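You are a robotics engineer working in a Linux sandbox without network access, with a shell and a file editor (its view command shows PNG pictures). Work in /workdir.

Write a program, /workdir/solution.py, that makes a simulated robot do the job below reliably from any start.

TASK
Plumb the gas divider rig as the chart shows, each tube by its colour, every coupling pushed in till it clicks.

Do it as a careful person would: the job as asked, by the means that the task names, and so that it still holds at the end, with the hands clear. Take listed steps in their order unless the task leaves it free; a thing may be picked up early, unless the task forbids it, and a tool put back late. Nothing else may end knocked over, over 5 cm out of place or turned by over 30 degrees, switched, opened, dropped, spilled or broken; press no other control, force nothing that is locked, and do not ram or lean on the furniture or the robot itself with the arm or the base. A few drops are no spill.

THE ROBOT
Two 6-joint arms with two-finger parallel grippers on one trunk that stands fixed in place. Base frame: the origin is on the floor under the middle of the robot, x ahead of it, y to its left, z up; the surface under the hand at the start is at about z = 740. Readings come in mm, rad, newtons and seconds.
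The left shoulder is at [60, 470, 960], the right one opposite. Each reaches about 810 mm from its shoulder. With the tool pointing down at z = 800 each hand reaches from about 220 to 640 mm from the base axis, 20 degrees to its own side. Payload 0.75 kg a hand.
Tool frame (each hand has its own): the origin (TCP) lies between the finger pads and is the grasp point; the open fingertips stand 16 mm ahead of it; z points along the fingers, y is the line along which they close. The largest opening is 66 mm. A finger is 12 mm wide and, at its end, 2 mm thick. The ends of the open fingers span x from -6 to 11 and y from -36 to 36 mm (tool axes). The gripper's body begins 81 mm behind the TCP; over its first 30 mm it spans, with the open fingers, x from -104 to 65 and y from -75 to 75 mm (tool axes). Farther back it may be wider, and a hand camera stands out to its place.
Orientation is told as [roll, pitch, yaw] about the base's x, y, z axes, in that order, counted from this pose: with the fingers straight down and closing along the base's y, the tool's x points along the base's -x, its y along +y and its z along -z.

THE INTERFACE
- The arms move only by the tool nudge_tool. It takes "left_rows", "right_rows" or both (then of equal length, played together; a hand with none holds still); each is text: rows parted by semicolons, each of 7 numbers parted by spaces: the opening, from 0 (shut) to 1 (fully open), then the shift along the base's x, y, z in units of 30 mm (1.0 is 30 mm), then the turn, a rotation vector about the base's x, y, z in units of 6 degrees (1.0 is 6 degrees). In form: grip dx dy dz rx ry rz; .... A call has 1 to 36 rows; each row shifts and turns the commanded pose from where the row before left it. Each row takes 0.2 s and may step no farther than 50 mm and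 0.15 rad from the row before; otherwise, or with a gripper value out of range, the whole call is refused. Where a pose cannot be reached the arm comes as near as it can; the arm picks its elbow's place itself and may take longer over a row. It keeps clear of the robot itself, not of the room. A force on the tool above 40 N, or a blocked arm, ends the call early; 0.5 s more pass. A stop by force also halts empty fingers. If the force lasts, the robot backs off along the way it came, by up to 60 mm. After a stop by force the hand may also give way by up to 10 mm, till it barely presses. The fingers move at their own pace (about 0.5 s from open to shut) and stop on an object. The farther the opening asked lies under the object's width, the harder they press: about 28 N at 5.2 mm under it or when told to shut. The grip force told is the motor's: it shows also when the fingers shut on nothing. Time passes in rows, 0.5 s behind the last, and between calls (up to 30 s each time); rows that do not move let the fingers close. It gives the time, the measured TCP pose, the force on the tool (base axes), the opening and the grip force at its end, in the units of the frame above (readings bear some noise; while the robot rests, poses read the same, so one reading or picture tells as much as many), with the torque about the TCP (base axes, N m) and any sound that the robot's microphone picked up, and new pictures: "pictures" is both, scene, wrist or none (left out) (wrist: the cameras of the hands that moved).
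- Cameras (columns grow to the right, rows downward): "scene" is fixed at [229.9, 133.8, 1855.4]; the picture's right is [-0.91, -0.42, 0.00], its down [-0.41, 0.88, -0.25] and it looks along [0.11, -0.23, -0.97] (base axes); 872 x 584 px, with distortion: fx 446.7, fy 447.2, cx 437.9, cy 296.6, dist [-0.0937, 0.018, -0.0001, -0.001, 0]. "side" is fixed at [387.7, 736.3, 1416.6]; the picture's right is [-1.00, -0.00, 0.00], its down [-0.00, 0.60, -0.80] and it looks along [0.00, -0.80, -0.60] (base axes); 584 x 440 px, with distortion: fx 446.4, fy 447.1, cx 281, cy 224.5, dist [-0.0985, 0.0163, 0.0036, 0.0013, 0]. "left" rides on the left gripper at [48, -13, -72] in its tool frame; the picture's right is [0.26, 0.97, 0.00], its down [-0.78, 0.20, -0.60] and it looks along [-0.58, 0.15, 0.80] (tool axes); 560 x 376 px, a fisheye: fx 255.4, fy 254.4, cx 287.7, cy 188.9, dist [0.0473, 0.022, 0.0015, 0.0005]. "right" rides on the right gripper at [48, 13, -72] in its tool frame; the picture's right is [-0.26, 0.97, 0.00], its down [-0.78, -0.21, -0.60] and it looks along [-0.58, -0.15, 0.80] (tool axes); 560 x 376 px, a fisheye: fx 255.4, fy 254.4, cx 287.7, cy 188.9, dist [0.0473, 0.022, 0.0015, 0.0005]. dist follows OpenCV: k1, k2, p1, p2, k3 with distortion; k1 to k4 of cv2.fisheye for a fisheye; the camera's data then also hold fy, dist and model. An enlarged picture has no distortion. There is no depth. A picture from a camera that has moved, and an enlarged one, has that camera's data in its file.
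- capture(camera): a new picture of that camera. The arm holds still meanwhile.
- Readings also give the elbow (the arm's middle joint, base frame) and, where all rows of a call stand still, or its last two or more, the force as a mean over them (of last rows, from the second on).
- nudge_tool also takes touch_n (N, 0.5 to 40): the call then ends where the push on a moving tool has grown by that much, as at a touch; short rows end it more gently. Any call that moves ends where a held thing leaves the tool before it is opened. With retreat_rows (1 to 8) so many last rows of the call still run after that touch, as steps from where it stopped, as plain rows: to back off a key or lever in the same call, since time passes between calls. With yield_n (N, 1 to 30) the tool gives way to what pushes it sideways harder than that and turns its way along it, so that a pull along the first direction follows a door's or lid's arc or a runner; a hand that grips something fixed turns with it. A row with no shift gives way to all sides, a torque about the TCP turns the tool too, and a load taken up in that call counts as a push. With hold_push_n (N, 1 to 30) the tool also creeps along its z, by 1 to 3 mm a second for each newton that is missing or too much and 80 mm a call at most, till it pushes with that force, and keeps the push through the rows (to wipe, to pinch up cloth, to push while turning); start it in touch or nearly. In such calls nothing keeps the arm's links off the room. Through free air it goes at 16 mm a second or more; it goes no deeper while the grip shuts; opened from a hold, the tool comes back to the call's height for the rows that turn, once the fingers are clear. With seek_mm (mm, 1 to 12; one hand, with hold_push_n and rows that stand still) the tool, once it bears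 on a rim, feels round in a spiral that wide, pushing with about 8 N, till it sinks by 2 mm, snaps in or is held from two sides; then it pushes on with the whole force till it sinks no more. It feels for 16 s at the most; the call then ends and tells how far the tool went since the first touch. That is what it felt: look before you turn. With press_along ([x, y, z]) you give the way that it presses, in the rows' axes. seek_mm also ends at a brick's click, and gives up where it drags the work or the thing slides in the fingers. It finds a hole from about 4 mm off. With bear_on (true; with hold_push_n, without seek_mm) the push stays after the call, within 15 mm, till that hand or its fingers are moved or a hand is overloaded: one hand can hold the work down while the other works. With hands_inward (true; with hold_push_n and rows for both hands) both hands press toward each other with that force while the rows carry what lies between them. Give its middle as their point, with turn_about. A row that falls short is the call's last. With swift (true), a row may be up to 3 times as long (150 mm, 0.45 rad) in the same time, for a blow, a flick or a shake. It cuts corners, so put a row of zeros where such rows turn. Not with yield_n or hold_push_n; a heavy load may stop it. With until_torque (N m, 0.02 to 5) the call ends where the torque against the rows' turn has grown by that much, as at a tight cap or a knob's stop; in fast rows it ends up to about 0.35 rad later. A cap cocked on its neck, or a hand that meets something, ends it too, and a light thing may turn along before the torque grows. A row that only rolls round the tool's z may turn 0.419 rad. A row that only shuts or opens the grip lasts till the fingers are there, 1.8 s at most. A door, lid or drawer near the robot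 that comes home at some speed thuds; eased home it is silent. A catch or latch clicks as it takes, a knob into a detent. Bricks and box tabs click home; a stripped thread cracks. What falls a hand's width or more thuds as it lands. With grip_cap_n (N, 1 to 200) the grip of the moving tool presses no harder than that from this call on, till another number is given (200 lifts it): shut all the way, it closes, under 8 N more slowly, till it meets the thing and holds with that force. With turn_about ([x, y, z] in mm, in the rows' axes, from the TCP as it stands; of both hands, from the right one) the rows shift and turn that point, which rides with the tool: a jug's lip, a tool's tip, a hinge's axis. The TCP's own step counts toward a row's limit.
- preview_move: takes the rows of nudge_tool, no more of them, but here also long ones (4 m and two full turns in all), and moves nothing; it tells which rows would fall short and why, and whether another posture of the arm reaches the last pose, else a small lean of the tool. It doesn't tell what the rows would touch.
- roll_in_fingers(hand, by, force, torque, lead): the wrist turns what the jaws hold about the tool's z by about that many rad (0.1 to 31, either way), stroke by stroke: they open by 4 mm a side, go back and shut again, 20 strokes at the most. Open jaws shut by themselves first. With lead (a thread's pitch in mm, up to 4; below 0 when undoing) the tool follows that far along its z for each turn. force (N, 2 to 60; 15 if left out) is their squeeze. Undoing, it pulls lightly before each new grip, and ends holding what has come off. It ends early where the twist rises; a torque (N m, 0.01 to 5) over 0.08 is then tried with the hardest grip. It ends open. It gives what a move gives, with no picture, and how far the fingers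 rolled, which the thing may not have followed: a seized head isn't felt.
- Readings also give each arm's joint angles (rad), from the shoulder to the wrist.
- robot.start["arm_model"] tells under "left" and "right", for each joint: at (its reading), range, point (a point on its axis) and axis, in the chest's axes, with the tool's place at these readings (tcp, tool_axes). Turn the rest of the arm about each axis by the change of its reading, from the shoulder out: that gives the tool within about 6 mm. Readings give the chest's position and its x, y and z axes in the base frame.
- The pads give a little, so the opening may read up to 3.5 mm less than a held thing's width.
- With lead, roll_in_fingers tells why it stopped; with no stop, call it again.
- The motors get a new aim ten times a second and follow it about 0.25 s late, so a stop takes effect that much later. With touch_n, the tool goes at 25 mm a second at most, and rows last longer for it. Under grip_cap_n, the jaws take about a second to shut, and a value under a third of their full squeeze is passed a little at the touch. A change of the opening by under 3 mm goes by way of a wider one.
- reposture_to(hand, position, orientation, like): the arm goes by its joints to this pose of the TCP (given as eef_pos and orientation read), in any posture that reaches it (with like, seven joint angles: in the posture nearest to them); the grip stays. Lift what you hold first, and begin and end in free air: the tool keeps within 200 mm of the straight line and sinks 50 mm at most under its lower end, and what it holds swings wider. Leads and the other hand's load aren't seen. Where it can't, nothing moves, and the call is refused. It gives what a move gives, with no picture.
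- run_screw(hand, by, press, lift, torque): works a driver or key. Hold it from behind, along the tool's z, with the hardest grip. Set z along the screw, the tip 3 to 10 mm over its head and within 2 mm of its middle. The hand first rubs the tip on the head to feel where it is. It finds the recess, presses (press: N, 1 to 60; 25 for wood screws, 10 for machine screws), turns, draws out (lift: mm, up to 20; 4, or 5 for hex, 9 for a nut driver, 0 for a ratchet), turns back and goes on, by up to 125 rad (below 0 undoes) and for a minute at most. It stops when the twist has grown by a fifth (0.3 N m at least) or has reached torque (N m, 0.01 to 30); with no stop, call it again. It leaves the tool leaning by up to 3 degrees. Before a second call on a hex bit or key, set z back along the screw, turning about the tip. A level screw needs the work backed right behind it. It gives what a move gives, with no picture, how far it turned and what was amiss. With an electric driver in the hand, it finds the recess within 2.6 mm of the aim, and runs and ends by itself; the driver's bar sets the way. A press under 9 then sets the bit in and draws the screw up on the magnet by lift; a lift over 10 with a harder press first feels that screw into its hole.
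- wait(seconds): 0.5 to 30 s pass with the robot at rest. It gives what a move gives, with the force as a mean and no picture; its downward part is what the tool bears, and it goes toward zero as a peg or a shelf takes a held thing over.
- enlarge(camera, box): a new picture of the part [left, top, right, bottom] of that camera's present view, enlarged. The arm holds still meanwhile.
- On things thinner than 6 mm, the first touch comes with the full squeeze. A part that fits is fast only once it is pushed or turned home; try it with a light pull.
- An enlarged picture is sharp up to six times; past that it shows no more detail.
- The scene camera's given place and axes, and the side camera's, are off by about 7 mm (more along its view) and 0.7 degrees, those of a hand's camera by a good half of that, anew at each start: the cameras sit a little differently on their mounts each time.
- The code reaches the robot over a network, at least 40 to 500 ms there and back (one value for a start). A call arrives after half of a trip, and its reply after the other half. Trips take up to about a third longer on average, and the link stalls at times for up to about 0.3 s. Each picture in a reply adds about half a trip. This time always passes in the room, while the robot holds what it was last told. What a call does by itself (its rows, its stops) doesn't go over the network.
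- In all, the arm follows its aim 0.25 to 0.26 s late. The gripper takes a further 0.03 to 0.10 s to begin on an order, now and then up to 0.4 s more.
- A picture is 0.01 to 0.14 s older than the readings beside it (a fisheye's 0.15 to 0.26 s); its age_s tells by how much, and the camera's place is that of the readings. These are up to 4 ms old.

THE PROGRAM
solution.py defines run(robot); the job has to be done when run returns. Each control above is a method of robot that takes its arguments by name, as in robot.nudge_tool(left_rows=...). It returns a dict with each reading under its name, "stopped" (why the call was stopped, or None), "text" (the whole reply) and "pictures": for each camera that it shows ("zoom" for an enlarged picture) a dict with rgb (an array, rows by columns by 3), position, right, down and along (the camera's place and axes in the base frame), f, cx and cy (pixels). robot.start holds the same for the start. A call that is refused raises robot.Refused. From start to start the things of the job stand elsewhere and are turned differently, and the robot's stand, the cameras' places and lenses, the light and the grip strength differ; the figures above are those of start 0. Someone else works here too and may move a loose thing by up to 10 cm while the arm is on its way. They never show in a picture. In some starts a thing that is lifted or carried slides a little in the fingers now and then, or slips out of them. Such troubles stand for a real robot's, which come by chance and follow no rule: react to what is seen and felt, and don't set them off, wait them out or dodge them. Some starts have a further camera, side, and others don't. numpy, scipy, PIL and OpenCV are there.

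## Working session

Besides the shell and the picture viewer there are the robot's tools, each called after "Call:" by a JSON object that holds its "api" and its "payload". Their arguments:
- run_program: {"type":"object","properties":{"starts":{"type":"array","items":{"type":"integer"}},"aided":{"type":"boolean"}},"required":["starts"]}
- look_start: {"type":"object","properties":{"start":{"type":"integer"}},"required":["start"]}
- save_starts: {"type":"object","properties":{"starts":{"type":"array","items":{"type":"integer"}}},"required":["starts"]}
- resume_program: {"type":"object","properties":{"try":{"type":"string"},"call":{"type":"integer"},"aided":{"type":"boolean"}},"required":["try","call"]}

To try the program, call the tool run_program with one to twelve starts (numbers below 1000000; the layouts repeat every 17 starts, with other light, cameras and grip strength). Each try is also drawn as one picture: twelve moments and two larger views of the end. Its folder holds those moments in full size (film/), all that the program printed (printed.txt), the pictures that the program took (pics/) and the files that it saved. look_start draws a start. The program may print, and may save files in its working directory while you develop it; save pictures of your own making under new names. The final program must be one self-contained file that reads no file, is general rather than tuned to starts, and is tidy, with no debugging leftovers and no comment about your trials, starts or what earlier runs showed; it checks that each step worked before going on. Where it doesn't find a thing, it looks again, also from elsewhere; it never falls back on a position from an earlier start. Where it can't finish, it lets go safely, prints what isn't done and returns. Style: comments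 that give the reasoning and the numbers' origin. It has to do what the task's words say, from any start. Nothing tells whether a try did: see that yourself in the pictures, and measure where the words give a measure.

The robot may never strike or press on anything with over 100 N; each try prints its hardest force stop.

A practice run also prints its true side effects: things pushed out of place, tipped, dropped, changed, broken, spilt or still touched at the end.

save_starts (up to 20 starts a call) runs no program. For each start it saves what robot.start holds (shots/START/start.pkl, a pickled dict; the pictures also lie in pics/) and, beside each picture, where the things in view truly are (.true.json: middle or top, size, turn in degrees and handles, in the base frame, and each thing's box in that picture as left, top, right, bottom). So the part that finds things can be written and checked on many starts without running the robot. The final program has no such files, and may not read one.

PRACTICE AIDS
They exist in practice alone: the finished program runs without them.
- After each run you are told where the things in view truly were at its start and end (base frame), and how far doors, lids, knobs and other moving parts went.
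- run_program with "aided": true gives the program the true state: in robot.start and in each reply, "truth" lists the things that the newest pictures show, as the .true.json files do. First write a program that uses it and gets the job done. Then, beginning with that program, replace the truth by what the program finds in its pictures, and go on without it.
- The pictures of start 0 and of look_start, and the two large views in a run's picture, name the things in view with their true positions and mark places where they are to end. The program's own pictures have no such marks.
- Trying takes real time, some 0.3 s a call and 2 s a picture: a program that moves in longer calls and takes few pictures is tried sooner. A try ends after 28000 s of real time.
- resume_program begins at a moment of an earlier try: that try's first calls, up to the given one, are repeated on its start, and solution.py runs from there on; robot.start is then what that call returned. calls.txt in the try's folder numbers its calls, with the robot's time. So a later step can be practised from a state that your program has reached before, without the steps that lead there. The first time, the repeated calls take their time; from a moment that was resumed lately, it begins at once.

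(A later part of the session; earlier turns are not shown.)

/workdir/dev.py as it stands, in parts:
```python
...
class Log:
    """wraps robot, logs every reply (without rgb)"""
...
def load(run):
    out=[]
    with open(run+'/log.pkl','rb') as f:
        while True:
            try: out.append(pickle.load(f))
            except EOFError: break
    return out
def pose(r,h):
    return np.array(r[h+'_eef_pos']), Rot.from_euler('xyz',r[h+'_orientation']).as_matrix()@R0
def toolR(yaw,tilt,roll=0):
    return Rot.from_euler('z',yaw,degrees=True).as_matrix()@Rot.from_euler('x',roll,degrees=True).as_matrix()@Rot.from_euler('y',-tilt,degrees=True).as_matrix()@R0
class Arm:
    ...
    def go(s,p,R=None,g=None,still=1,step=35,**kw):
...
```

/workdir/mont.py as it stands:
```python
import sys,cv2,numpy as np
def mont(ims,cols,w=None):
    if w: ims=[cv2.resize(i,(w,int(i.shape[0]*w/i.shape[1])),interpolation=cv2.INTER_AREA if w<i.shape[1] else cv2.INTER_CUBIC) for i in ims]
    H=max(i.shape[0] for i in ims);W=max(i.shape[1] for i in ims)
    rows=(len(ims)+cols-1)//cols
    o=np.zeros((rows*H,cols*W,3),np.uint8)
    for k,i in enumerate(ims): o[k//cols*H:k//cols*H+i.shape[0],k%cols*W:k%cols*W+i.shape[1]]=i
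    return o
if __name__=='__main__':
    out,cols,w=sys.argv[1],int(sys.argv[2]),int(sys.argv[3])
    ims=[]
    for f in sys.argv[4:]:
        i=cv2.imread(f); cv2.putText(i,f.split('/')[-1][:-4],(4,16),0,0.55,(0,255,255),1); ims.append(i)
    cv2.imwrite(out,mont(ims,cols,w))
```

Call:
{"api": "run_program", "payload": {"starts": [1], "aided": true}}

```text
start 1: the program ran to its end; ended at 63 s after 59 calls; force stops 0; side effects: none; picture: runs/004_start1/film.png
truly, at the start (base frame, mm): yellow tube middle [292.0, 6.0, 743.0]; yellow coupling middle [411.0, 78.0, 747.0], turned -76.0 degrees; yellow coupling middle [431.0, 1.0, 747.0], turned -76.0 degrees; red tube middle [295.0, 200.0, 743.0]; red coupling middle [403.0, 289.0, 747.0], turned -67.0 degrees; red coupling middle [434.0, 216.0, 747.0], turned -67.0 degrees; blue tube middle [331.0, -248.0, 743.0]; blue coupling middle [457.0, -188.0, 747.0], turned -82.0 degrees; blue coupling middle [469.0, -267.0, 747.0], turned -82.0 degrees; green tube middle [347.0, -443.0, 743.0]; green coupling middle [470.0, -377.0, 747.0], turned -78.0 degrees; green coupling middle [486.0, -455.0, 747.0], turned -78.0 degrees; purple tube middle [316.0, -286.0, 744.0]; purple coupling middle [443.0, -229.0, 747.0], turned -79.0 degrees; purple coupling middle [455.0, -308.0, 747.0], turned -80.0 degrees
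truly, at the end (base frame, mm): yellow tube middle [292.0, 6.0, 743.0]; yellow coupling middle [411.0, 78.0, 747.0], turned -76.0 degrees; yellow coupling middle [431.0, 1.0, 747.0], turned -76.0 degrees; red tube middle [295.0, 200.0, 743.0]; red coupling middle [403.0, 289.0, 747.0], turned -67.0 degrees; red coupling middle [434.0, 216.0, 747.0], turned -67.0 degrees; blue tube middle [331.0, -248.0, 743.0]; blue coupling middle [457.0, -188.0, 747.0], turned -82.0 degrees; blue coupling middle [469.0, -267.0, 747.0], turned -82.0 degrees; green tube middle [347.0, -443.0, 743.0]; green coupling middle [470.0, -377.0, 747.0], turned -78.0 degrees; green coupling middle [486.0, -455.0, 747.0], turned -78.0 degrees; purple tube middle [316.0, -286.0, 744.0]; purple coupling middle [443.0, -229.0, 747.0], turned -79.0 degrees; purple coupling middle [455.0, -308.0, 747.0], turned -80.0 degrees; tubing chart middle [775.0, -107.0, 931.0], turned -90.0 degrees
ow tube', 'centre': [292.0, 6.0, 743.0], 'corners': [[213.0, 26.0, 742.0], [232.0, -49.0, 742.0], [408.0, -5.0, 747.0], [388.0, 72.0, 747.0]], 'top_z': 747.0}, {'name': 'yellow coupling', 'centre': [411.0, 78.0, 747.0], 'size': [14.0, 14.0, 48.0], 'yaw': -76.0, 'tilt': 90, 'foot_top_z': [740.0, 754.0]}, {'name': 'yellow coupling', 'centre': [431.0, 1.0, 747.0], 'size': [14.0, 14.0, 48.0], 'yaw': -76.0, 'tilt': 90, 'foot_top_z': [740.0, 754.0]}, {'name': 'red tube', 'centre': [295.0, 200.0, 743.0], 'corners': [[214.0, 208.0, 742.0], [245.0, 136.0, 742.0], [412.0, 206.0, 747.0], [381.0, 280.0, 747.0]], 'top_z': 747.0}, {'name': 'red coupling', 'centre': [403.0, 289.0, 747.0], 'size': [14.0, 14.0, 48.0], 'yaw': -67.0, 'tilt': 90, 'foot_top_z': [740.0, 754.0]}, {'name': 'red coupling', 'centre': [434.0, 216.0, 747.0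], 'size': [14.0, 14.0, 48.0], 'yaw': -67.0, 'tilt': 90, 'foot_top_z': [740.0, 754.0]}, {'name': 'blue tube', 'centre': [331.0, -248.0, 743.0], 'corners': [[254.0, -221.0, 742.0], [266.0, -298.0, 742.0], [445.0, -270.0, 747.0], [433.0, -191.0, 747.0]], 'top_z': 747.0}, {'name': 'blue coupling', 'centre': [457.0, -188.0, 747.0], 'size': [14.0, 14.0, 48.0], 'yaw': -82.0, 'tilt': 90, 'foot_top_z': [740.0, 754.0]}, {'name': 'blue coupling', 'centre': [469.0, -267.0, 747.0], 'size': [14.0, 14.0, 48.0], 'yaw': -82.0, 'tilt': 90, 'foot_top_z': [740.0, 754.0]}, {'name': 'green tube', 'centre': [347.0, -443.0, 743.0], 'corners': [[269.0, -420.0, 742.0], [286.0, -496.0, 742.0], [463.0, -460.0, 747.0], [446.0, -382.0, 747.0]], 'top_z': 747.0}, {'name': 'green coupling', 'centre': [470.0, -377.0, 747.0], 'size': [14.0, 14.0, 48.0], 'yaw': -78.0, 'tilt': 90, 'foot_top_z': [740.0, 754.0]}, {'name': 'green coupling', 'centre': [486.0, -455.0, 747.0], 'size': [14.0, 14.0, 48.0], 'yaw': -78.0, 'tilt': 90, 'foot_top_z': [740.0, 754.0]}, {'name': 'purple tube', 'centre': [316.0, -286.0, 744.0], 'corners': [[240.0, -254.0, 746.0], [251.0, -331.0, 742.0], [432.0, -312.0, 747.0], [419.0, -234.0, 747.0]], 'top_z': 747.0}, {'name': 'purple coupling', 'centre': [443.0, -229.0, 747.0], 'size': [14.0, 14.0, 48.0], 'yaw': -79.0, 'tilt': 90, 'foot_top_z': [740.0, 754.0]}, {'name': 'purple coupling', 'centre': [455.0, -308.0, 747.0], 'size': [14.0, 14.0, 48.0], 'yaw': -80.0, 'tilt': 90, 'foot_top_z': [740.0, 754.0]}, {'name': 'tubing chart', 'centre': [775.0, -107.0, 931.0], 'size': [420.0, 143.0, 383.0], 'yaw': -90.0, 'tilt': 0, 'foot_top_z': [740.0, 1123.0]}], 'pictures': {}}
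```

```bash
cd /workdir; cut -c1-330 runs/004_start1/printed.txt; ls runs/004_start1/pics/*.png; python3 mont.py v/a.png 3 560 $(ls runs/004_start1/pics/*.png | grep -v 000_)
```

```text
1 right cmd [ 380. -300.  900.] err [-2.3 -2.2  7.6] [ 0.79 -0.31  0.35] F [-0.2, 1.9, 7.9] op 66.0 None t 2.6
time: 2.6
left_eef_pos: [349.2, 60.7, 1032.7]
left_orientation: [0.012, 0.01, -0.002]
left_ft_force: [4.9, -7.2, 5.1]
left_mean force: [4.13, -6.89, 4.71]
left_moment: [0.38, 0.11, 0.05]
left_opening: 66.0
left_grasp_force: 0.1
left_joint angles: [0.955, 0.553, 0.0, 0.857, 0.002, 1.749, 0.953]
left_elbow: [180.0, 300.0, 1183.9]
right_eef_pos: [377.7, -302.2, 907.6]
right_orientation: [0.016, -0.529, -0.002]
right_ft_force: [-0.2, 1.9, 7.9]
right_mean force: [-0.96, 0.8, 6.36]
right_moment: [-0.33, 0.28, -0.29]
right_opening: 66.0
right_grasp_force: 0.1
right_joint angles: [0.651, -0.08, 0.0, 2.311, -0.599, 0.548, 1.107]
right_elbow: [88.0, -448.9, 1264.0]
right joints allow a turn about the tool's z of: [1.92, -4.189]
chest position: [0.1, 0.2, 959.9]
chest axes: [[1.0, 0.0, 0.0], [0.0, 1.0, 0.0], [0.0, 0.0, 1.0]]
2 left cmd [380. 180. 900.] err [-3.6  0.5 -2.5] [ 0.6   0.43 -0.46] F [7.9, -14.0, -1.7] op 66.0 None t 5.0
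3 left cmd [380. 180. 900.] err [-3.7  0.8 -2.6] [ 0.6   0.43 -0.46] F [9.0, -13.0, -1.2] op 66.0 None t 6.2
4 left cmd [380. 180. 900.] err [-3.7  1.  -2.6] [ 0.6   0.43 -0.46] F [8.1, -11.6, -2.5] op 66.0 None t 7.2
5 left cmd [380. 180. 900.] err [-3.6  1.2 -2.7] [ 0.6   0.43 -0.46] F [6.8, -10.8, -2.4] op 66.0 None t 8.3
6 left cmd [470. 150. 800.] err [-7.   4.5  2.4] [-0.25 -0.02 -0.43] F [-12.5, 10.7, 4.7] op 26.0 None t 10.1
8 left cmd [471. 150. 800.] err [-6.4  3.6  2.7] [-0.45 -0.08 -0.37] F [-12.3, 11.2, 3.8] op 26.0 None t 11.5
9 left cmd [472. 150. 800.] err [-6.4  3.7  2.6] [-0.45 -0.08 -0.37] F [-11.9, 10.0, 3.9] op 26.0 None t 12.5
10 left cmd [473. 150. 800.] err [-7.3  3.5  2.6] [-0.45 -0.02 -0.43] F [-11.1, 9.9, 2.9] op 26.0 None t 13.6
11 left cmd [474. 150. 800.] err [-6.1  3.4  3.4] [-0.55 -0.08 -0.49] F [-11.5, 10.5, 3.8] op 26.0 None t 14.6
12 left cmd [475. 150. 800.] err [-6.   3.   3.6] [-0.6  -0.08 -0.52] F [-11.8, 11.3, 2.7] op 26.0 None t 15.7
13 left cmd [476. 150. 800.] err [-5.5  2.4  3.6] [-0.6  -0.08 -0.52] F [-9.3, 9.2, 3.0] op 26.0 None t 16.7
14 left cmd [477. 150. 800.] err [-5.6  2.6  3.8] [-0.6  -0.08 -0.52] F [-11.6, 11.1, 2.4] op 26.0 None t 17.8
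15 left cmd [478. 150. 800.] err [-5.2  2.5  5.2] [-0.69 -0.19 -0.52] F [-12.4, 13.0, 3.0] op 26.0 None t 18.8
16 left cmd [477. 150. 800.] err [-4.   2.4  5.3] [-0.79 -0.19 -0.57] F [-8.9, 9.6, 2.6] op 26.0 None t 19.8
17 left cmd [476. 150. 800.] err [-2.8  2.3  5.3] [-0.79 -0.19 -0.57] F [-6.7, 6.5, 3.5] op 26.0 None t 20.9
18 left cmd [475. 150. 800.] err [-1.8  2.3  5.3] [-0.89 -0.2  -0.4 ] F [-0.7, 2.5, 2.7] op 26.0 None t 21.9
19 left cmd [474. 150. 800.] err [-0.9  2.3  5.3] [-0.89 -0.31 -0.35] F [6.7, -4.7, 2.7] op 26.0 None t 23.0
20 left cmd [473. 150. 800.] err [-0.9  2.3  4.2] [-0.69 -0.31 -0.17] F [6.1, -4.7, 1.8] op 26.0 None t 24.1
21 left cmd [472. 150. 800.] err [-1.3  2.   3.5] [-0.6  -0.19 -0.46] F [6.2, -6.3, 1.2] op 26.0 None t 25.1
22 left cmd [471. 150. 800.] err [-1.9  3.3  2. ] [-0.35 -0.02 -0.43] F [5.8, -7.7, 1.4] op 26.0 None t 26.1
23 left cmd [470. 150. 800.] err [-1.8  4.   0.7] [-0.25  0.09 -0.43] F [8.3, -7.0, -0.2] op 26.0 None t 27.2
24 left cmd [470. 151. 800.] err [-2.2  3.2  0.2] [-0.2   0.09 -0.52] F [8.1, -8.1, 0.3] op 26.0 None t 28.2
25 left cmd [470. 152. 800.] err [-2.9  2.9 -0.5] [-0.1   0.21 -0.52] F [9.5, -7.5, -0.7] op 26.0 None t 29.2
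26 left cmd [470. 153. 800.] err [-3.4  2.1 -1. ] [-0.1   0.21 -0.52] F [7.8, -9.0, -0.2] op 26.0 None t 30.3
27 left cmd [470. 154. 800.] err [-4.   1.4 -1.6] [-0.1   0.32 -0.74] F [7.8, -10.2, -2.2] op 26.0 None t 31.3
28 left cmd [470. 155. 800.] err [-5.   3.2 -3.7] [ 0.2   0.49 -0.8 ] F [8.2, -10.8, -2.8] op 26.0 None t 32.4
29 left cmd [470. 156. 800.] err [-5.1  2.4 -3.8] [ 0.2   0.49 -0.8 ] F [8.2, -9.3, -3.3] op 26.0 None t 33.4
30 left cmd [470. 157. 800.] err [-4.4  3.  -4.4] [ 0.2   0.49 -0.57] F [9.2, -9.0, -2.5] op 26.0 None t 34.4
31 left cmd [470. 158. 800.] err [-4.9  3.5 -5.5] [ 0.3   0.61 -0.69] F [9.3, -11.3, -3.5] op 26.0 None t 35.5
32 left cmd [470. 157. 800.] err [-5.   4.7 -5.5] [ 0.3   0.61 -0.69] F [4.2, -5.0, -4.4] op 26.0 None t 36.5
33 left cmd [470. 156. 800.] err [-5.1  5.6 -5.4] [ 0.3   0.61 -0.69] F [1.5, -1.3, -4.2] op 26.0 None t 37.5
34 left cmd [470. 155. 800.] err [-5.   6.5 -5.2] [ 0.3   0.61 -0.69] F [-0.9, 2.4, -2.0] op 26.0 None t 38.6
35 left cmd [470. 154. 800.] err [-5.   7.2 -5. ] [ 0.2   0.61 -0.57] F [-6.3, 7.2, -2.2] op 26.0 None t 39.6
36 left cmd [470. 153. 800.] err [-5.1  7.8 -4.5] [ 0.2   0.61 -0.57] F [-5.0, 7.8, -2.8] op 26.0 None t 40.6
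37 left cmd [470. 152. 800.] err [-5.   7.2 -3.4] [ 0.1   0.49 -0.63] F [-7.3, 9.1, -1.5] op 26.0 None t 41.7
38 left cmd [470. 151. 800.] err [-4.7  7.4 -3.2] [ 0.    0.44 -0.69] F [-7.3, 9.7, -0.9] op 26.0 None t 42.7
39 left cmd [470. 150. 800.] err [-3.8  7.  -1.8] [-0.15  0.32 -0.54] F [-8.0, 10.0, 0.1] op 26.0 None t 43.8
40 left cmd [470. 150. 801.] err [-4.7  6.5 -2.6] [-0.1   0.49 -0.52] F [-7.5, 8.9, -1.7] op 26.0 None t 44.8
41 left cmd [470. 150. 802.] err [-4.8  6.5 -3.4] [ 0.    0.49 -0.46] F [-7.4, 9.0, -1.9] op 26.0 None t 45.9
42 left cmd [470. 150. 803.] err [-4.9  6.4 -4.2] [ 0.    0.61 -0.63] F [-6.4, 6.6, -2.4] op 26.0 None t 46.9
43 left cmd [470. 150. 804.] err [-4.7  6.  -5. ] [ 0.    0.49 -0.57] F [-5.2, 6.9, -3.3] op 26.0 None t 48.0
44 left cmd [470. 150. 805.] err [-4.9  6.1 -5.9] [ 0.1   0.61 -0.52] F [-3.1, 3.6, -3.2] op 26.0 None t 49.0
45 left cmd [470. 150. 806.] err [-5.   6.1 -6.7] [ 0.2   0.66 -0.46] F [-2.7, 3.7, -3.5] op 26.0 None t 50.0
46 left cmd [470. 150. 807.] err [-5.2  6.2 -7.6] [ 0.25  0.72 -0.55] F [-1.5, 3.0, -5.1] op 26.0 None t 51.1
47 left cmd [470. 150. 808.] err [-5.3  6.4 -8.3] [ 0.25  0.83 -0.55] F [0.4, 1.3, -5.5] op 26.0 None t 52.1
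48 left cmd [470. 150. 807.] err [-5.2  6.2 -7. ] [ 0.25  0.83 -0.55] F [1.6, 0.8, -4.6] op 26.0 None t 53.2
49 left cmd [470. 150. 806.] err [-5.1  6.  -5.8] [ 0.25  0.83 -0.55] F [1.0, -0.4, -3.9] op 26.0 None t 54.2
50 left cmd [470. 150. 805.] err [-4.8  5.8 -4.6] [ 0.25  0.61 -0.55] F [3.0, -2.6, -2.1] op 26.0 None t 55.2
51 left cmd [470. 150. 804.] err [-4.3  5.6 -3.3] [ 0.2   0.38 -0.46] F [3.9, -3.6, -1.0] op 26.0 None t 56.3
52 left cmd [470. 150. 803.] err [-4.3  5.4 -2.2] [ 0.1   0.38 -0.52] F [1.6, -0.5, -0.4] op 26.0 None t 57.3
53 left cmd [470. 150. 802.] err [-4.   5.1 -0.9] [ 0.1   0.26 -0.46] F [0.3, -1.6, 1.1] op 26.0 None t 58.4
54 left cmd [470. 150. 801.] err [-3.9  4.9  0.2] [ 0.    0.26 -0.46] F [-1.1, 1.8, 0.8] op 26.0 None t 59.4
55 left cmd [470. 150. 800.] err [-3.7  4.4  1.5] [-0.2   0.21 -0.63] F [0.9, -1.4, 1.7] op 26.0 None t 60.4
56 left cmd [470. 150. 800.] err [-3.3  4.1  1.9] [-0.25 -0.08 -0.43] F [-1.1, 2.6, 1.3] op 0.0 None t 62.1
left hand would fall short: row 1 (row 1: joint 2 at its end (1 is at the shoulder); short by 11.0 mm and 0.0 rad; no clear posture reaches the last pose from here; it does with the tool turned by [-0.454, 0.0, -0.262] rad about the base axes)
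{'stopped': None, 'text': 'every row is in reach', 'every row is in reach': '', 'truth': [{'name': 'yellow tube', 'centre': [292.0, 6.0, 743.0], 'corners': [[213.0, 26.0, 742.0], [232.0, -49.0, 742.0], [408.0, -5.0, 747.0], [388.0, 72.0, 747.0]], 'top_z': 747.0}, {'name': 'yellow coupling', 'centre': [411.0, 78.0, 747.0], 'size'
runs/004_start1/pics/000_left.png
runs/004_start1/pics/000_right.png
runs/004_start1/pics/000_scene.png
runs/004_start1/pics/000_side.png
runs/004_start1/pics/001_right.png
runs/004_start1/pics/002_left.png
runs/004_start1/pics/002_scene.png
runs/004_start1/pics/006_left.png
runs/004_start1/pics/006_scene.png
runs/004_start1/pics/007_zoom.png
runs/004_start1/pics/065_left.png
runs/004_start1/pics/066_zoom.png
```

View /workdir/v/a.png

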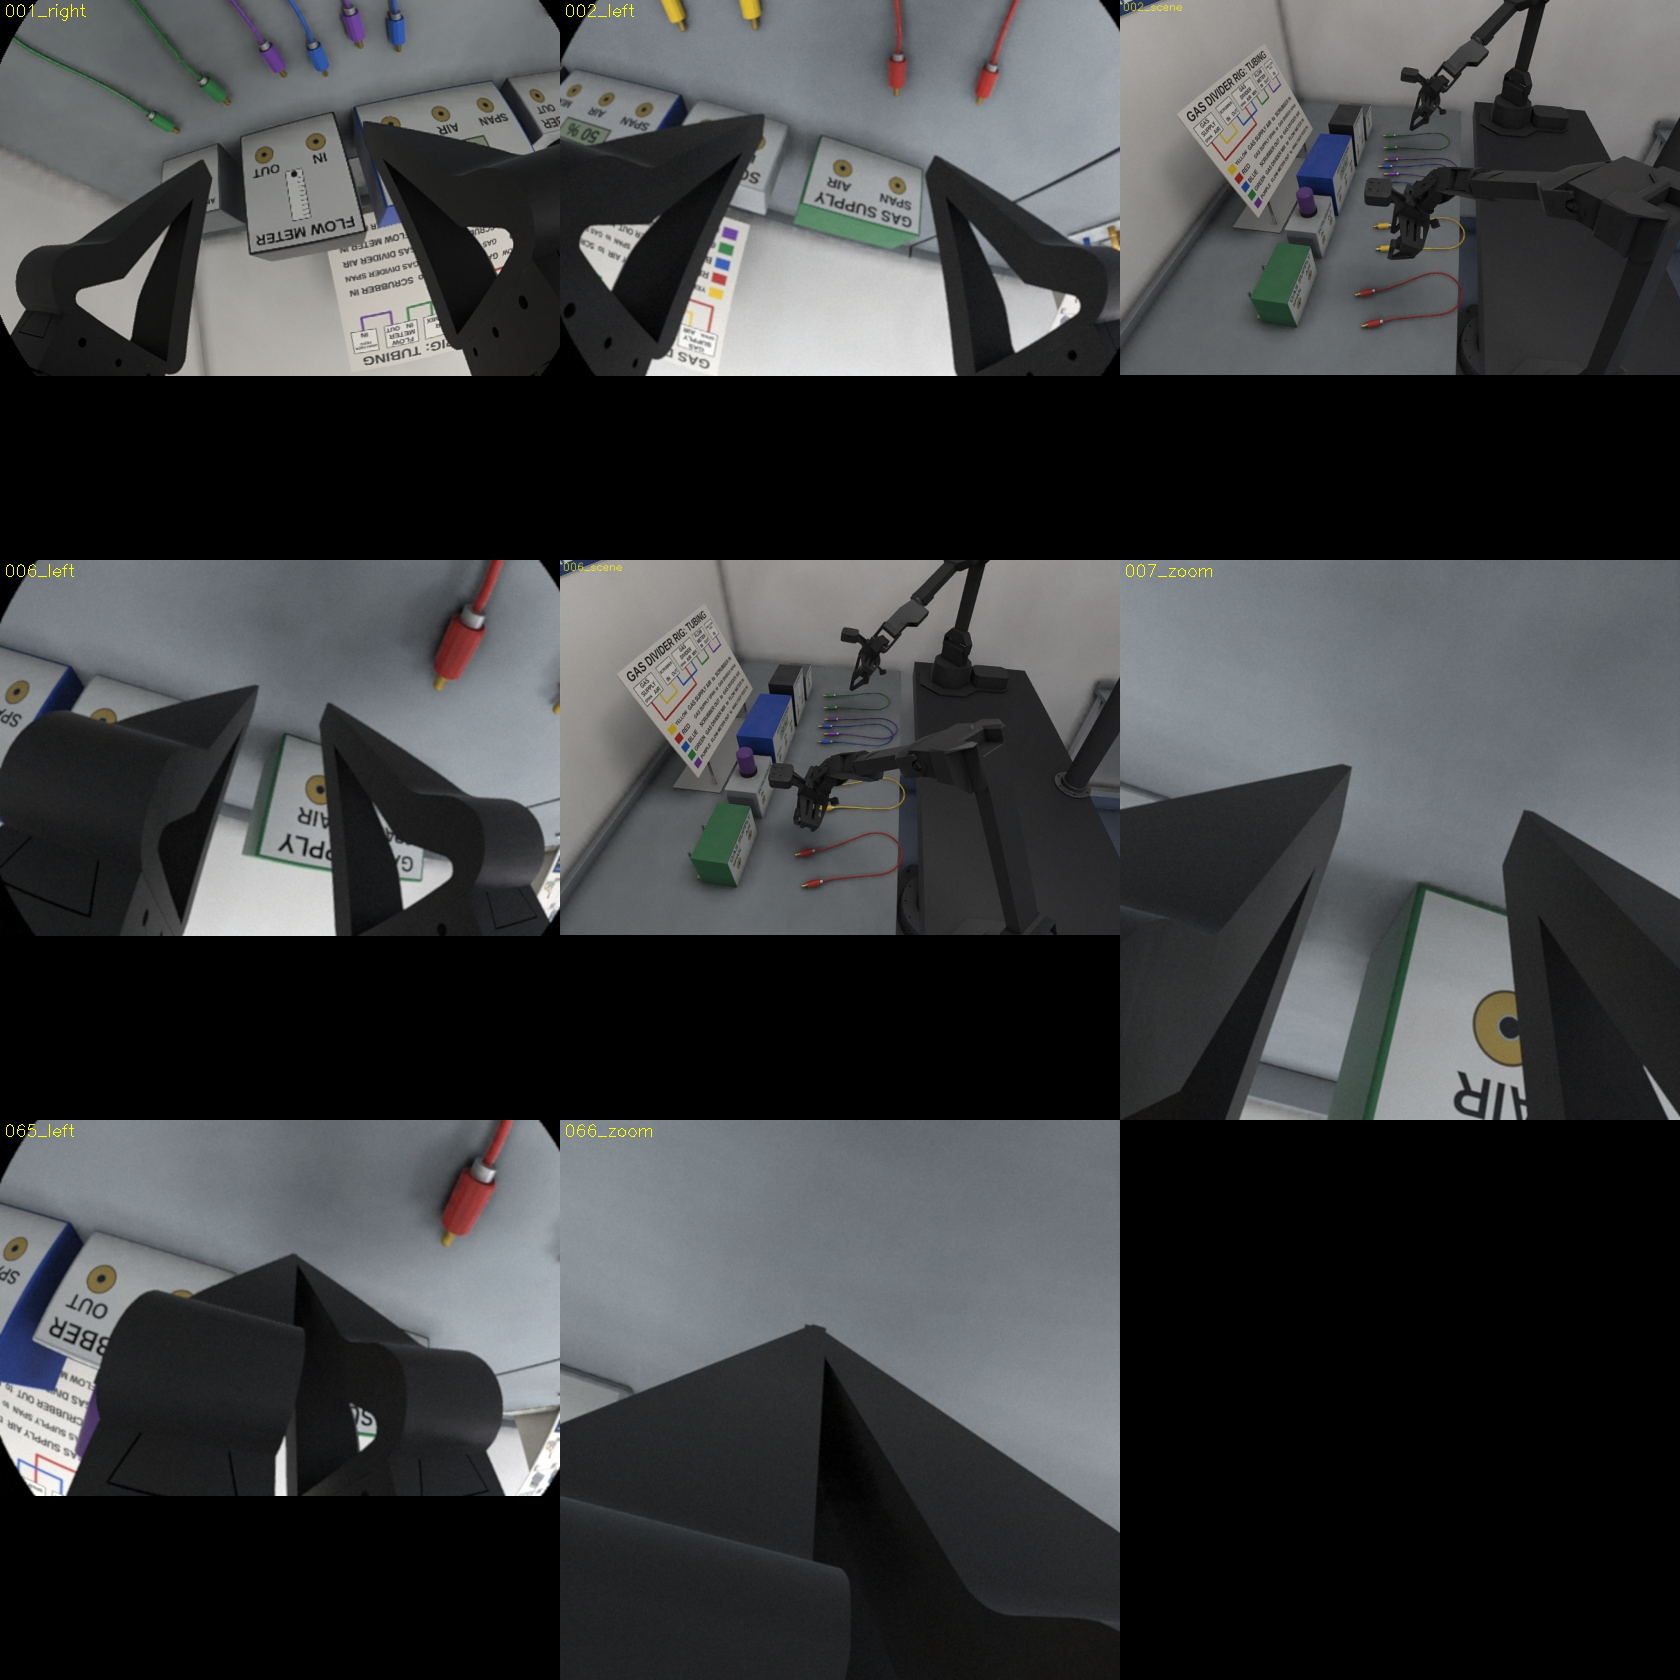

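```bash
cd /workdir; cat >> dev.py <<'E'
J6=[0,1,3,4,5,6]
def rotm(w):
    a=np.linalg.norm(w)
    if a<1e-12: return np.eye(3)
    k=np.asarray(w)/a;K=np.array([[0,-k[2],k[1]],[k[2],0,-k[0]],[-k[1],k[0],0]])
    return np.eye(3)+np.sin(a)*K+(1-np.cos(a))*K@K
def rotv(R): return Rot.from_matrix(R).as_rotvec()
class Kin:
    def __init__(s,start,h):
        m=start['arm_model'][h]; c=np.array(start['chest position']);A=np.array(start['chest axes']).T
        s.at=np.array(m['at'])[J6]; s.pt=np.array(m['point'])[J6]@A.T+c; s.ax=np.array(m['axis'])[J6]@A.T
        s.ax/=np.linalg.norm(s.ax,axis=1)[:,None]
        s.tcp=A@np.array(m['tcp'])+c; s.R=Rot.from_matrix(A@np.array(m['tool_axes']).T).as_matrix(); s.rng=np.array(m['range'])[J6]
    def fk(s,q,jac=False):
        R=np.eye(3);t=np.zeros(3);P=[];W=[]
        for i in range(6):
            P.append(R@s.pt[i]+t);W.append(R@s.ax[i])
            Q=rotm(s.ax[i]*(q[i]-s.at[i])); t=t+R@(s.pt[i]-Q@s.pt[i]); R=R@Q
        p=R@s.tcp+t
        if jac:
            W=np.array(W);return p,R@s.R,np.vstack([np.cross(W,p-np.array(P)).T,W.T])
        return p,R@s.R
    def ik(s,p,R,q):
        q=np.array(q,float)
        for i in range(30):
            a,B,J=s.fk(q,True); e=np.r_[p-a,rotv(R@B.T)]
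            d=np.linalg.solve(J,e); q+=d*min(1,.3/max(1e-9,abs(d).max()))
            if abs(d).max()<1e-7:break
        return q
E
cat > an1.py <<'E'
from dev import *
np.set_printoptions(suppress=True,linewidth=200,precision=1)
lg=load('runs/004_start1');st=lg[0][3];K=Kin(st,'left');p,R=pose(st,'left')
for n,name,kw,r in lg[1:]:
    if name=='nudge_tool' and 'left_rows' in kw:
        for row in kw['left_rows'].split(';'):
            v=np.array(row.split(),float);p=p+v[1:4]*30;R=rotm(np.radians(v[4:]*6))@R
        q=np.array(r['left_joint angles'])[J6]; mp,mR=pose(r,'left')
        a,B,J=K.fk(q,True); qm=K.ik(mp,mR,q); qc=K.ik(p,R,q)
        tau=J.T@np.r_[np.array(r['left_ft_force'])/1000,r['left_moment']]
        print(n,a-mp,'q',qm*1000,'c-m',(qc-qm)*1000,'tau',np.array2string(tau,precision=2))
E
python3 an1.py
```

```text
2 [-0.   0.8 -0.4] q [ 927.8  197.  1981.5 -627.5  743.3 1338.6] c-m [-5.9 -0.7 -6.1 -3.9 -4.   7.2] tau [ 1.91  0.1  -4.6  -0.29 -2.55  0.04]
3 [0.4 0.1 0.7] q [ 927.5  196.3 1982.9 -627.9  742.6 1339. ] c-m [-5.6 -0.  -7.5 -3.4 -3.3  6.9] tau [ 1.28 -0.09 -4.7  -0.51 -2.41  0.03]
4 [0.2 0.1 0.4] q [ 927.2  195.9 1983.5 -628.   742.3 1338.8] c-m [-5.3  0.4 -8.1 -3.4 -2.9  7. ] tau [ 1.13  0.51 -3.78 -0.37 -2.13  0.02]
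5 [ 0.1 -0.1  0.5] q [ 926.6  195.8 1984.1 -628.2  741.7 1338.7] c-m [-4.7  0.5 -8.7 -3.2 -2.3  7.2] tau [ 1.22  0.53 -3.35 -0.21 -1.94  0.06]
6 [-0.3  0.1 -0.2] q [ 803.5  583.6 1726.6 -721.8  566.  1363.3] c-m [ -2.1  27.6 -44.1  14.8  18.8 -15.7] tau [-0.5   0.39  4.96  0.67  2.68  0.02]
8 [0.2 0.2 0. ] q [ 801.8  586.3 1720.5 -718.7  565.1 1360.6] c-m [ -1.9  26.7 -41.3  13.7  20.2 -16.6] tau [-0.67  0.75  5.17  0.61  2.65 -0.04]
9 [-0.   0.6 -0.4] q [ 800.   588.  1717.5 -717.1  565.1 1357.2] c-m [ -1.8  26.7 -41.8  14.   20.7 -16.9] tau [-0.29  0.53  4.72  0.53  2.41 -0.09]
10 [0.1 0.2 0. ] q [ 799.7  588.5 1716.2 -714.1  565.4 1353.3] c-m [ -3.1  28.  -43.9  13.   21.  -16.6] tau [-0.44  0.83  4.67  0.53  2.25 -0.07]
11 [ 0.1 -0.2  0.1] q [ 796.   589.9 1710.3 -709.6  564.8 1344.7] c-m [ -0.9  28.3 -41.5  10.5  22.1 -11.6] tau [-0.54  0.4   4.58  0.54  2.26 -0.05]
12 [-0.1  0.3 -0.4] q [ 794.5  591.7 1705.9 -706.2  565.1 1339.6] c-m [ -1.   28.2 -40.5   9.1  22.3 -10.2] tau [-0.71  0.92  5.03  0.58  2.28 -0.04]
13 [-0.2  0.9 -0.6] q [ 793.   595.3 1698.7 -702.2  567.  1333.8] c-m [ -1.1  26.4 -36.8   7.1  20.9  -8. ] tau [-0.75  0.31  3.78  0.47  1.84  0.03]
14 [-0.5  0.5 -0.4] q [ 791.3  596.1 1696.3 -700.2  567.4 1330. ] c-m [ -0.9  27.3 -37.9   7.1  21.1  -7.8] tau [-0.66  0.96  4.94  0.58  2.15 -0.04]
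15 [ 0.1 -0.1  0. ] q [ 789.2  595.  1693.2 -698.4  567.8 1326.1] c-m [ -0.5  30.2 -38.2   7.3  21.3  -7.6] tau [-1.18  0.88  5.4   0.54  2.5  -0.06]
16 [-0.1 -0.  -0.1] q [ 788.4  594.6 1693.5 -697.2  565.5 1324.4] c-m [  1.9  28.8 -35.    4.1  23.   -2.2] tau [-0.94  0.37  3.75  0.41  1.75 -0.01]
17 [ 0.  -0.2 -0.5] q [ 788.3  595.1 1692.5 -696.7  565.8 1323.6] c-m [  3.6  26.5 -30.5   1.6  22.2   2.2] tau [-0.39 -0.67  2.1   0.29  1.04  0.03]
18 [ 0.  -0.2 -0.5] q [ 788.3  595.1 1692.5 -696.8  565.8 1327.2] c-m [  5.2  24.8 -27.1  -0.3  21.6   2.2] tau [-0.7  -1.34 -0.26 -0.02  0.05  0.1 ]
19 [ 0.5 -0.1 -0.3] q [ 789.2  595.  1693.7 -702.   565.4 1333.5] c-m [  5.9  23.2 -24.9   2.9  21.4  -0.4] tau [-0.21 -2.69 -3.83 -0.52 -1.33  0.08]
20 [ 0.   0.5 -0.4] q [ 792.2  597.1 1694.3 -707.4  569.2 1342.5] c-m [  4.5  19.3 -22.    6.3  17.1  -5.8] tau [-0.09 -1.98 -3.22 -0.46 -1.05  0.03]
21 [-0.1  0.1 -0.3] q [ 794.1  596.6 1697.6 -706.4  567.5 1339.1] c-m [  4.2  18.1 -21.9   3.4  18.3   1.2] tau [ 0.49 -1.86 -3.5  -0.41 -1.31  0.05]
22 [ 0.5  0.2 -0.1] q [ 795.   596.4 1703.2 -708.5  568.4 1341.8] c-m [  4.9  16.6 -24.1   3.4  16.9   2.2] tau [ 1.09 -1.9  -3.64 -0.35 -1.33  0.04]
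23 [ 0.3  0.6 -0. ] q [ 795.3  597.2 1706.6 -709.8  567.2 1343.8] c-m [  6.2  14.1 -24.1   2.8  17.5   3.8] tau [-0.06 -1.26 -3.63 -0.45 -1.21  0.1 ]
24 [-0.4  0.  -0.2] q [ 795.6  597.3 1708.7 -712.1  565.8 1345. ] c-m [  4.3  12.3 -22.7   3.7  17.    3. ] tau [ 0.46 -1.63 -4.02 -0.47 -1.43  0.07]
25 [-0.8  0.4 -0.7] q [ 795.5  597.1 1711.3 -711.5  565.8 1344.5] c-m [  2.8  10.7 -21.8   1.8  14.8   4. ] tau [-0.21 -1.19 -3.92 -0.57 -1.32  0.05]
26 [-0.8  0.5 -0.8] q [ 796.   597.  1713.8 -714.1  564.3 1347.9] c-m [  0.7   9.  -20.8   2.9  14.3   1. ] tau [ 0.94 -1.49 -4.08 -0.42 -1.6   0.06]
27 [ 0.1 -0.5  0.8] q [ 795.3  596.3 1717.  -712.   560.5 1343. ] c-m [ -0.1   8.  -20.6  -0.5  16.    6.3] tau [ 1.37 -0.54 -3.76 -0.26 -1.71  0.08]
28 [ 0.   0.8 -0. ] q [ 793.   596.  1725.7 -716.6  557.6 1344.2] c-m [  0.7   6.5 -25.8   2.6  16.8   5.5] tau [ 1.56 -0.42 -3.92 -0.27 -1.9   0.06]
29 [0.1 0.6 0.1] q [ 792.8  595.7 1726.7 -717.3  557.  1345. ] c-m [ -0.8   5.  -23.4   1.9  15.4   5.2] tau [ 0.95 -0.02 -3.4  -0.26 -1.61  0.08]
30 [-0.1  0.4  0.1] q [ 789.7  596.2 1728.5 -719.9  555.7 1348.8] c-m [  0.7   2.8 -21.7   3.1  14.6   1.8] tau [ 0.48 -0.5  -3.81 -0.4  -1.55  0.1 ]
31 [0.2 0.2 0.1] q [ 787.7  595.6 1733.8 -721.1  552.2 1347. ] c-m [  1.1   1.7 -23.6   2.9  16.1   3.9] tau [ 1.45 -0.3  -4.2  -0.32 -2.03  0.06]
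32 [-0.2  0.5 -0.5] q [ 787.6  595.1 1734.8 -721.6  551.7 1347.5] c-m [  2.9   3.9 -28.1   4.8  18.6   3.1] tau [ 0.81  1.15 -1.2  -0.16 -1.03 -0.1 ]
33 [0.1 0.4 0.4] q [ 787.9  594.9 1734.8 -721.4  552.  1347.6] c-m [  4.1   5.9 -31.5   6.   20.3   2.6] tau [ 0.18  1.67  0.33  0.01 -0.36 -0.07]
34 [0.  0.5 0.2] q [ 787.9  594.8 1734.1 -720.5  552.6 1346.5] c-m [  5.7   7.7 -34.2   6.5  21.8   3.2] tau [-0.52  1.22  1.29  0.03  0.32 -0.08]
35 [0.1 0.5 0.4] q [ 788.2  594.7 1733.4 -719.5  552.9 1348.3] c-m [  7.    9.6 -37.    6.9  23.6   1.1] tau [-0.67  2.33  3.91  0.41  1.22 -0.09]
36 [0.8 0.4 0.5] q [ 789.   594.1 1732.4 -717.9  554.5 1347. ] c-m [  7.8  11.9 -39.4   6.7  24.    1.9] tau [-1.33  2.54  3.88  0.29  1.31 -0.09]
37 [ 0.2 -0.2  0.2] q [ 791.3  593.6 1729.  -717.2  556.1 1347.2] c-m [  7.   14.1 -39.5   7.5  24.6   1.3] tau [-1.1   2.35  4.52  0.41  1.63 -0.13]
38 [0.2 0.4 0.4] q [ 791.8  594.3 1727.2 -717.1  554.9 1347.1] c-m [  8.2  15.2 -41.2   8.8  27.8   1. ] tau [-1.39  2.09  4.49  0.4   1.75 -0.08]
39 [-0.1  0.3  0.3] q [ 792.8  594.6 1721.2 -714.6  558.3 1347.3] c-m [  8.7  16.7 -38.7   7.6  26.5   0.4] tau [-1.31  1.68  4.45  0.39  1.83 -0.07]
40 [0.2 0.4 0.4] q [ 794.5  594.1 1720.  -708.1  562.1 1342.7] c-m [  7.   15.  -37.6   3.3  24.4   2.2] tau [-1.01  2.41  4.55  0.5   1.63 -0.05]
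41 [0.5 0.2 0.5] q [ 795.3  594.1 1718.9 -708.1  565.2 1343.1] c-m [  6.2  12.8 -36.7   5.6  23.1  -0.8] tau [-1.09  2.45  4.54  0.5   1.61 -0.03]
42 [0.4 0.4 0.2] q [ 794.6  593.4 1718.7 -702.6  564.7 1334.9] c-m [  6.9  11.4 -36.7   2.4  25.4   4.7] tau [-0.43  2.32  3.78  0.48  1.13 -0.03]
43 [0.7 0.3 0.6] q [ 795.6  594.  1717.5 -706.   565.6 1339.3] c-m [  5.8   8.7 -35.7   8.1  26.3  -2.5] tau [-0.93  2.74  3.87  0.41  1.21 -0.06]
44 [-0.2  0.1  0.3] q [ 795.9  594.1 1716.  -701.9  569.3 1335.5] c-m [  5.6   6.4 -34.3   6.1  24.4  -1.4] tau [-0.26  2.05  2.37  0.3   0.47 -0.03]
45 [-0.1  0.1  0.2] q [ 796.4  594.2 1714.3 -699.5  572.8 1333.5] c-m [  5.1   4.1 -32.8   6.   22.6  -2. ] tau [-0.37  2.18  2.39  0.23  0.47 -0.09]
46 [-0.3  0.1 -0.1] q [ 796.3  593.6 1714.7 -697.5  573.2 1329.8] c-m [  5.2   2.6 -33.4   6.2  24.1  -1.1] tau [-0.44  2.71  2.29  0.22  0.26 -0.08]
47 [-0.3  0.3 -0.5] q [ 795.6  592.6 1714.4 -692.5  574.3 1324.6] c-m [  5.9   1.5 -33.4   3.4  24.8   1.5] tau [-0.41  2.51  1.46  0.13 -0.1  -0.04]
48 [0.1 0.2 0.2] q [ 795.8  592.4 1713.4 -691.4  575.3 1323.4] c-m [  5.7   3.8 -32.1   0.   21.9   5.4] tau [-0.74  2.06  0.95  0.12 -0.06  0.04]
49 [0.  0.4 0. ] q [ 795.9  592.5 1712.3 -690.5  576.2 1322.4] c-m [  5.6   5.8 -30.9  -3.1  19.3   9.1] tau [-0.12  1.77  0.71  0.17 -0.12  0.02]
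50 [-0.   0.7 -0. ] q [ 796.9  592.6 1713.  -698.6  575.  1330.3] c-m [  4.6   7.9 -31.4   2.8  18.6   3.8] tau [-0.11  0.7  -0.6   0.01 -0.25  0.08]
51 [ 0.   0.6 -0. ] q [ 797.5  592.8 1713.  -706.   574.2 1338.9] c-m [  4.    9.8 -31.2   8.   17.7  -2.1] tau [-0.07  0.04 -1.32 -0.12 -0.33  0.09]
52 [ 0.1  0.5 -0.1] q [ 797.2  592.2 1713.7 -705.2  572.1 1338. ] c-m [  4.3  12.6 -31.7   5.   18.    1.5] tau [-0.59  0.36 -0.05 -0.03  0.35  0.07]
53 [ 0.   0.6 -0.3] q [ 797.9  592.6 1712.5 -708.3  573.1 1341.8] c-m [  3.6  14.3 -30.3   5.8  15.3   0.4] tau [ 0.3  -0.4  -0.45  0.04  0.11  0.05]
54 [ 0.1  0.9 -0.3] q [ 797.5  592.4 1712.5 -707.4  571.6 1341.5] c-m [  3.9  16.7 -30.1   2.7  14.9   3.4] tau [-0.63  0.3   0.91  0.1   0.82  0.04]
55 [-0.3 -0.2 -0.3] q [ 796.8  591.3 1713.7 -707.3  566.6 1340. ] c-m [  4.6  20.  -31.2   0.3  18.2   7.6] tau [ 0.01 -0.74 -0.72 -0.04  0.13  0.06]
56 [-0.1  0.3 -0.3] q [ 798.4  591.6 1713.6 -717.3  567.  1353.3] c-m [  3.1  19.7 -31.1  10.3  17.8  -5.7] tau [-0.81 -0.23  0.62  0.09  0.55  0.1 ]
```

```bash
cd /workdir; cat > solution.py <<'E'
import sys; sys.path.insert(0,'/workdir')
from dev import *
def run(robot):
    robot=Log(robot)
    A={h:Arm(robot,h) for h in('left','right')}
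    rng=np.random.default_rng(int(robot.start['left_eef_pos'][0]*10))
    for h,sg in(('left',1),('right',-1)): A[h].go([350,sg*400,980],toolR(0,10))
    robot.capture(camera='scene');robot.capture(camera='side')
    for h,sg in(('left',1),('right',-1)):
        K=Kin(robot.start,h);a=A[h];n=0
        while n<22:
            p=np.array([rng.uniform(300,460),rng.uniform(-40,380) if sg>0 else rng.uniform(-480,0),rng.uniform(810,930)])
            R=toolR(rng.uniform(-35,35),rng.uniform(5,38),rng.uniform(-10,10))
            q=K.ik(p,R,K.at)
            if np.linalg.norm(K.fk(q)[0]-p)>.1 or q[4]<.35 or q[1]>1.05: continue
            n+=1
            a.go(p,R,still=3,pictures='wrist')
        # top view of a coupling
        c=[t for t in robot.start['truth'] if t['name']==('yellow coupling' if sg>0 else 'purple coupling')][0]
        a.go(np.array(c['centre'])+[-10,0,70],toolR(0,-20),still=3,pictures='wrist')
        robot.enlarge(camera=h,box=[180,60,400,280])
        a.go([400,sg*200,850],toolR(0,0),still=3,pictures='both')
        for cam in('scene','side'):
            P=robot.start['pictures'][cam];d=np.array([400,sg*200,930])-P['position']
            u=P['cx']+P['f']*(d@P['right'])/(d@P['along']);v=P['cy']+P['f']*(d@P['down'])/(d@P['along']);w=P['f']*150/(d@P['along'])
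            try: robot.enlarge(camera=cam,box=[int(u-w),int(v-w),int(u+w),int(v+w)])
            except robot.Refused as e: print(e)
        a.go([350,sg*400,980],toolR(0,10))
    print('\n'*3+'.'*3000)
E
```

```text
(no output)
```

Call:
{"api": "run_program", "payload": {"starts": [9,15], "aided": true}}

```text
start 9: the program ran to its end; ended at 147 s after 60 calls; force stops 0; side effects: none; picture: runs/005_start9/film.png
truly, at the start (base frame, mm): yellow tube middle [343.0, 51.0, 743.0]; yellow coupling middle [482.0, 69.0, 747.0], turned -99.0 degrees; yellow coupling middle [469.0, -10.0, 747.0], turned -99.0 degrees; red tube middle [324.0, 239.0, 743.0]; red coupling middle [464.0, 249.0, 747.0], turned -103.0 degrees; red coupling middle [446.0, 171.0, 747.0], turned -103.0 degrees; blue tube middle [360.0, -142.0, 744.0]; blue coupling middle [498.0, -117.0, 747.0], turned -96.0 degrees; blue coupling middle [489.0, -197.0, 747.0], turned -96.0 degrees; green tube middle [362.0, -468.0, 743.0]; green coupling middle [462.0, -370.0, 747.0], turned -62.0 degrees; green coupling middle [499.0, -441.0, 747.0], turned -62.0 degrees; purple tube middle [387.0, -201.0, 743.0]; purple coupling middle [521.0, -164.0, 747.0], turned -91.0 degrees; purple coupling middle [520.0, -244.0, 747.0], turned -91.0 degrees
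truly, at the end (base frame, mm): yellow tube middle [343.0, 51.0, 743.0]; yellow coupling middle [482.0, 69.0, 747.0], turned -99.0 degrees; yellow coupling middle [469.0, -10.0, 747.0], turned -99.0 degrees; red tube middle [324.0, 239.0, 743.0]; red coupling middle [464.0, 249.0, 747.0], turned -103.0 degrees; red coupling middle [446.0, 171.0, 747.0], turned -103.0 degrees; blue tube middle [360.0, -142.0, 744.0]; blue coupling middle [498.0, -117.0, 747.0], turned -96.0 degrees; blue coupling middle [489.0, -197.0, 747.0], turned -96.0 degrees; green tube middle [362.0, -468.0, 743.0]; green coupling middle [462.0, -370.0, 747.0], turned -62.0 degrees; green coupling middle [499.0, -441.0, 747.0], turned -62.0 degrees; purple tube middle [387.0, -201.0, 743.0]; purple coupling middle [521.0, -164.0, 747.0], turned -91.0 degrees; purple coupling middle [520.0, -244.0, 747.0], turned -91.0 degrees; bridge tube middle [428.0, 780.0, 773.0], turned -90.0 degrees
............................................................................................................................................................................................................................................................................................................................................................................................................................................................................................................................................................................................................................................................................................................................................................................................................................................................................................................................................................................................................................................................................................................................................................................................................................................................................................................................................................................................................................................................................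.......................................................................................................................................................................................................................................................................................................................................................................................................................................................................................................................................................................................................................................................................................................................................................................................................................................................................................................................................................................................................................................................................................................................

start 15: the program ran to its end; ended at 137 s after 60 calls; force stops 2, the hardest at 42 N; side effects: none; picture: runs/005_start15/film.png
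truly, at the start (base frame, mm): yellow tube middle [287.0, 104.0, 744.0]; yellow coupling middle [440.0, 129.0, 747.0], turned -95.0 degrees; yellow coupling middle [398.0, 56.0, 747.0], turned -91.0 degrees; red tube middle [286.0, 307.0, 743.0]; red coupling middle [414.0, 363.0, 747.0], turned -83.0 degrees; red coupling middle [424.0, 283.0, 747.0], turned -83.0 degrees; blue tube middle [267.0, -10.0, 744.0]; blue coupling middle [406.0, -16.0, 747.0], turned -110.0 degrees; blue coupling middle [380.0, -93.0, 747.0], turned -111.0 degrees; green tube middle [333.0, -329.0, 743.0]; green coupling middle [466.0, -372.0, 747.0], turned -125.0 degrees; green coupling middle [420.0, -438.0, 747.0], turned -124.0 degrees; purple tube middle [334.0, -273.0, 745.0]; purple coupling middle [460.0, -215.0, 747.0], turned -81.0 degrees; purple coupling middle [474.0, -291.0, 747.0], turned -87.0 degrees; tubing chart middle [733.0, -129.0, 931.0], turned -85.0 degrees
truly, at the end (base frame, mm): yellow tube middle [287.0, 104.0, 744.0]; yellow coupling middle [440.0, 129.0, 747.0], turned -95.0 degrees; yellow coupling middle [398.0, 56.0, 747.0], turned -91.0 degrees; red tube middle [286.0, 307.0, 743.0]; red coupling middle [414.0, 363.0, 747.0], turned -83.0 degrees; red coupling middle [424.0, 283.0, 747.0], turned -83.0 degrees; blue tube middle [267.0, -10.0, 744.0]; blue coupling middle [406.0, -16.0, 747.0], turned -110.0 degrees; blue coupling middle [380.0, -93.0, 747.0], turned -111.0 degrees; green tube middle [333.0, -329.0, 743.0]; green coupling middle [466.0, -372.0, 747.0], turned -125.0 degrees; green coupling middle [420.0, -438.0, 747.0], turned -124.0 degrees; purple tube middle [334.0, -273.0, 745.0]; purple coupling middle [460.0, -215.0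, 747.0], turned -81.0 degrees; purple coupling middle [474.0, -291.0, 747.0], turned -87.0 degrees
............................................................................................................................................................................................................................................................................................................................................................................................................................................................................................................................................................................................................................................................................................................................................................................................................................................................................................................................................................................................................................................................................................................................................................................................................................................................................................................................................................................................................................................................................................................................................................................................................................................................................................................................................................................................................................................................................................................................................................................................................................................................................................................................................................................................................................................................................................................................................................................................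.......................................................................................................................................................................................................
```

```bash
cd /workdir; grep -v None runs/005_start15/printed.txt | cut -c1-400 | head; grep -v None runs/005_start9/printed.txt | cut -c1-200| head -5; ls runs/005_start9/pics/*zoom.png;  python3 mont.py v/a.png 3 560 $(ls runs/005_start9/pics/*zoom.png)
```

```text
27 left cmd [430. 129. 817.] err [-28.  -19.1   9.7] [ 0.5  -4.13 -1.38] F [10.1, -12.1, 4.3] op 65.9 stopped in row 7 (left hand): the force on the tool passed its limit at 42 N (the readings are from after the stop); the commanded pose is now the measured one t 65.3
55 right cmd [ 450. -215.  817.] err [-7.9 13.1 21.4] [ 0.68 -3.61  0.59] F [9.6, 5.7, 0.5] op 65.9 stopped in row 9 (right hand): the force on the tool passed its limit at 40 N (the readings are from after the stop); the commanded pose is now the measured one t 132.4



................................................................................................................................................................................................................................................................................................................................................................................................................



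........................................................................................................................................................................................................
runs/005_start9/pics/039_zoom.png
runs/005_start9/pics/041_zoom.png
runs/005_start9/pics/042_zoom.png
runs/005_start9/pics/076_zoom.png
runs/005_start9/pics/078_zoom.png
runs/005_start9/pics/079_zoom.png
```

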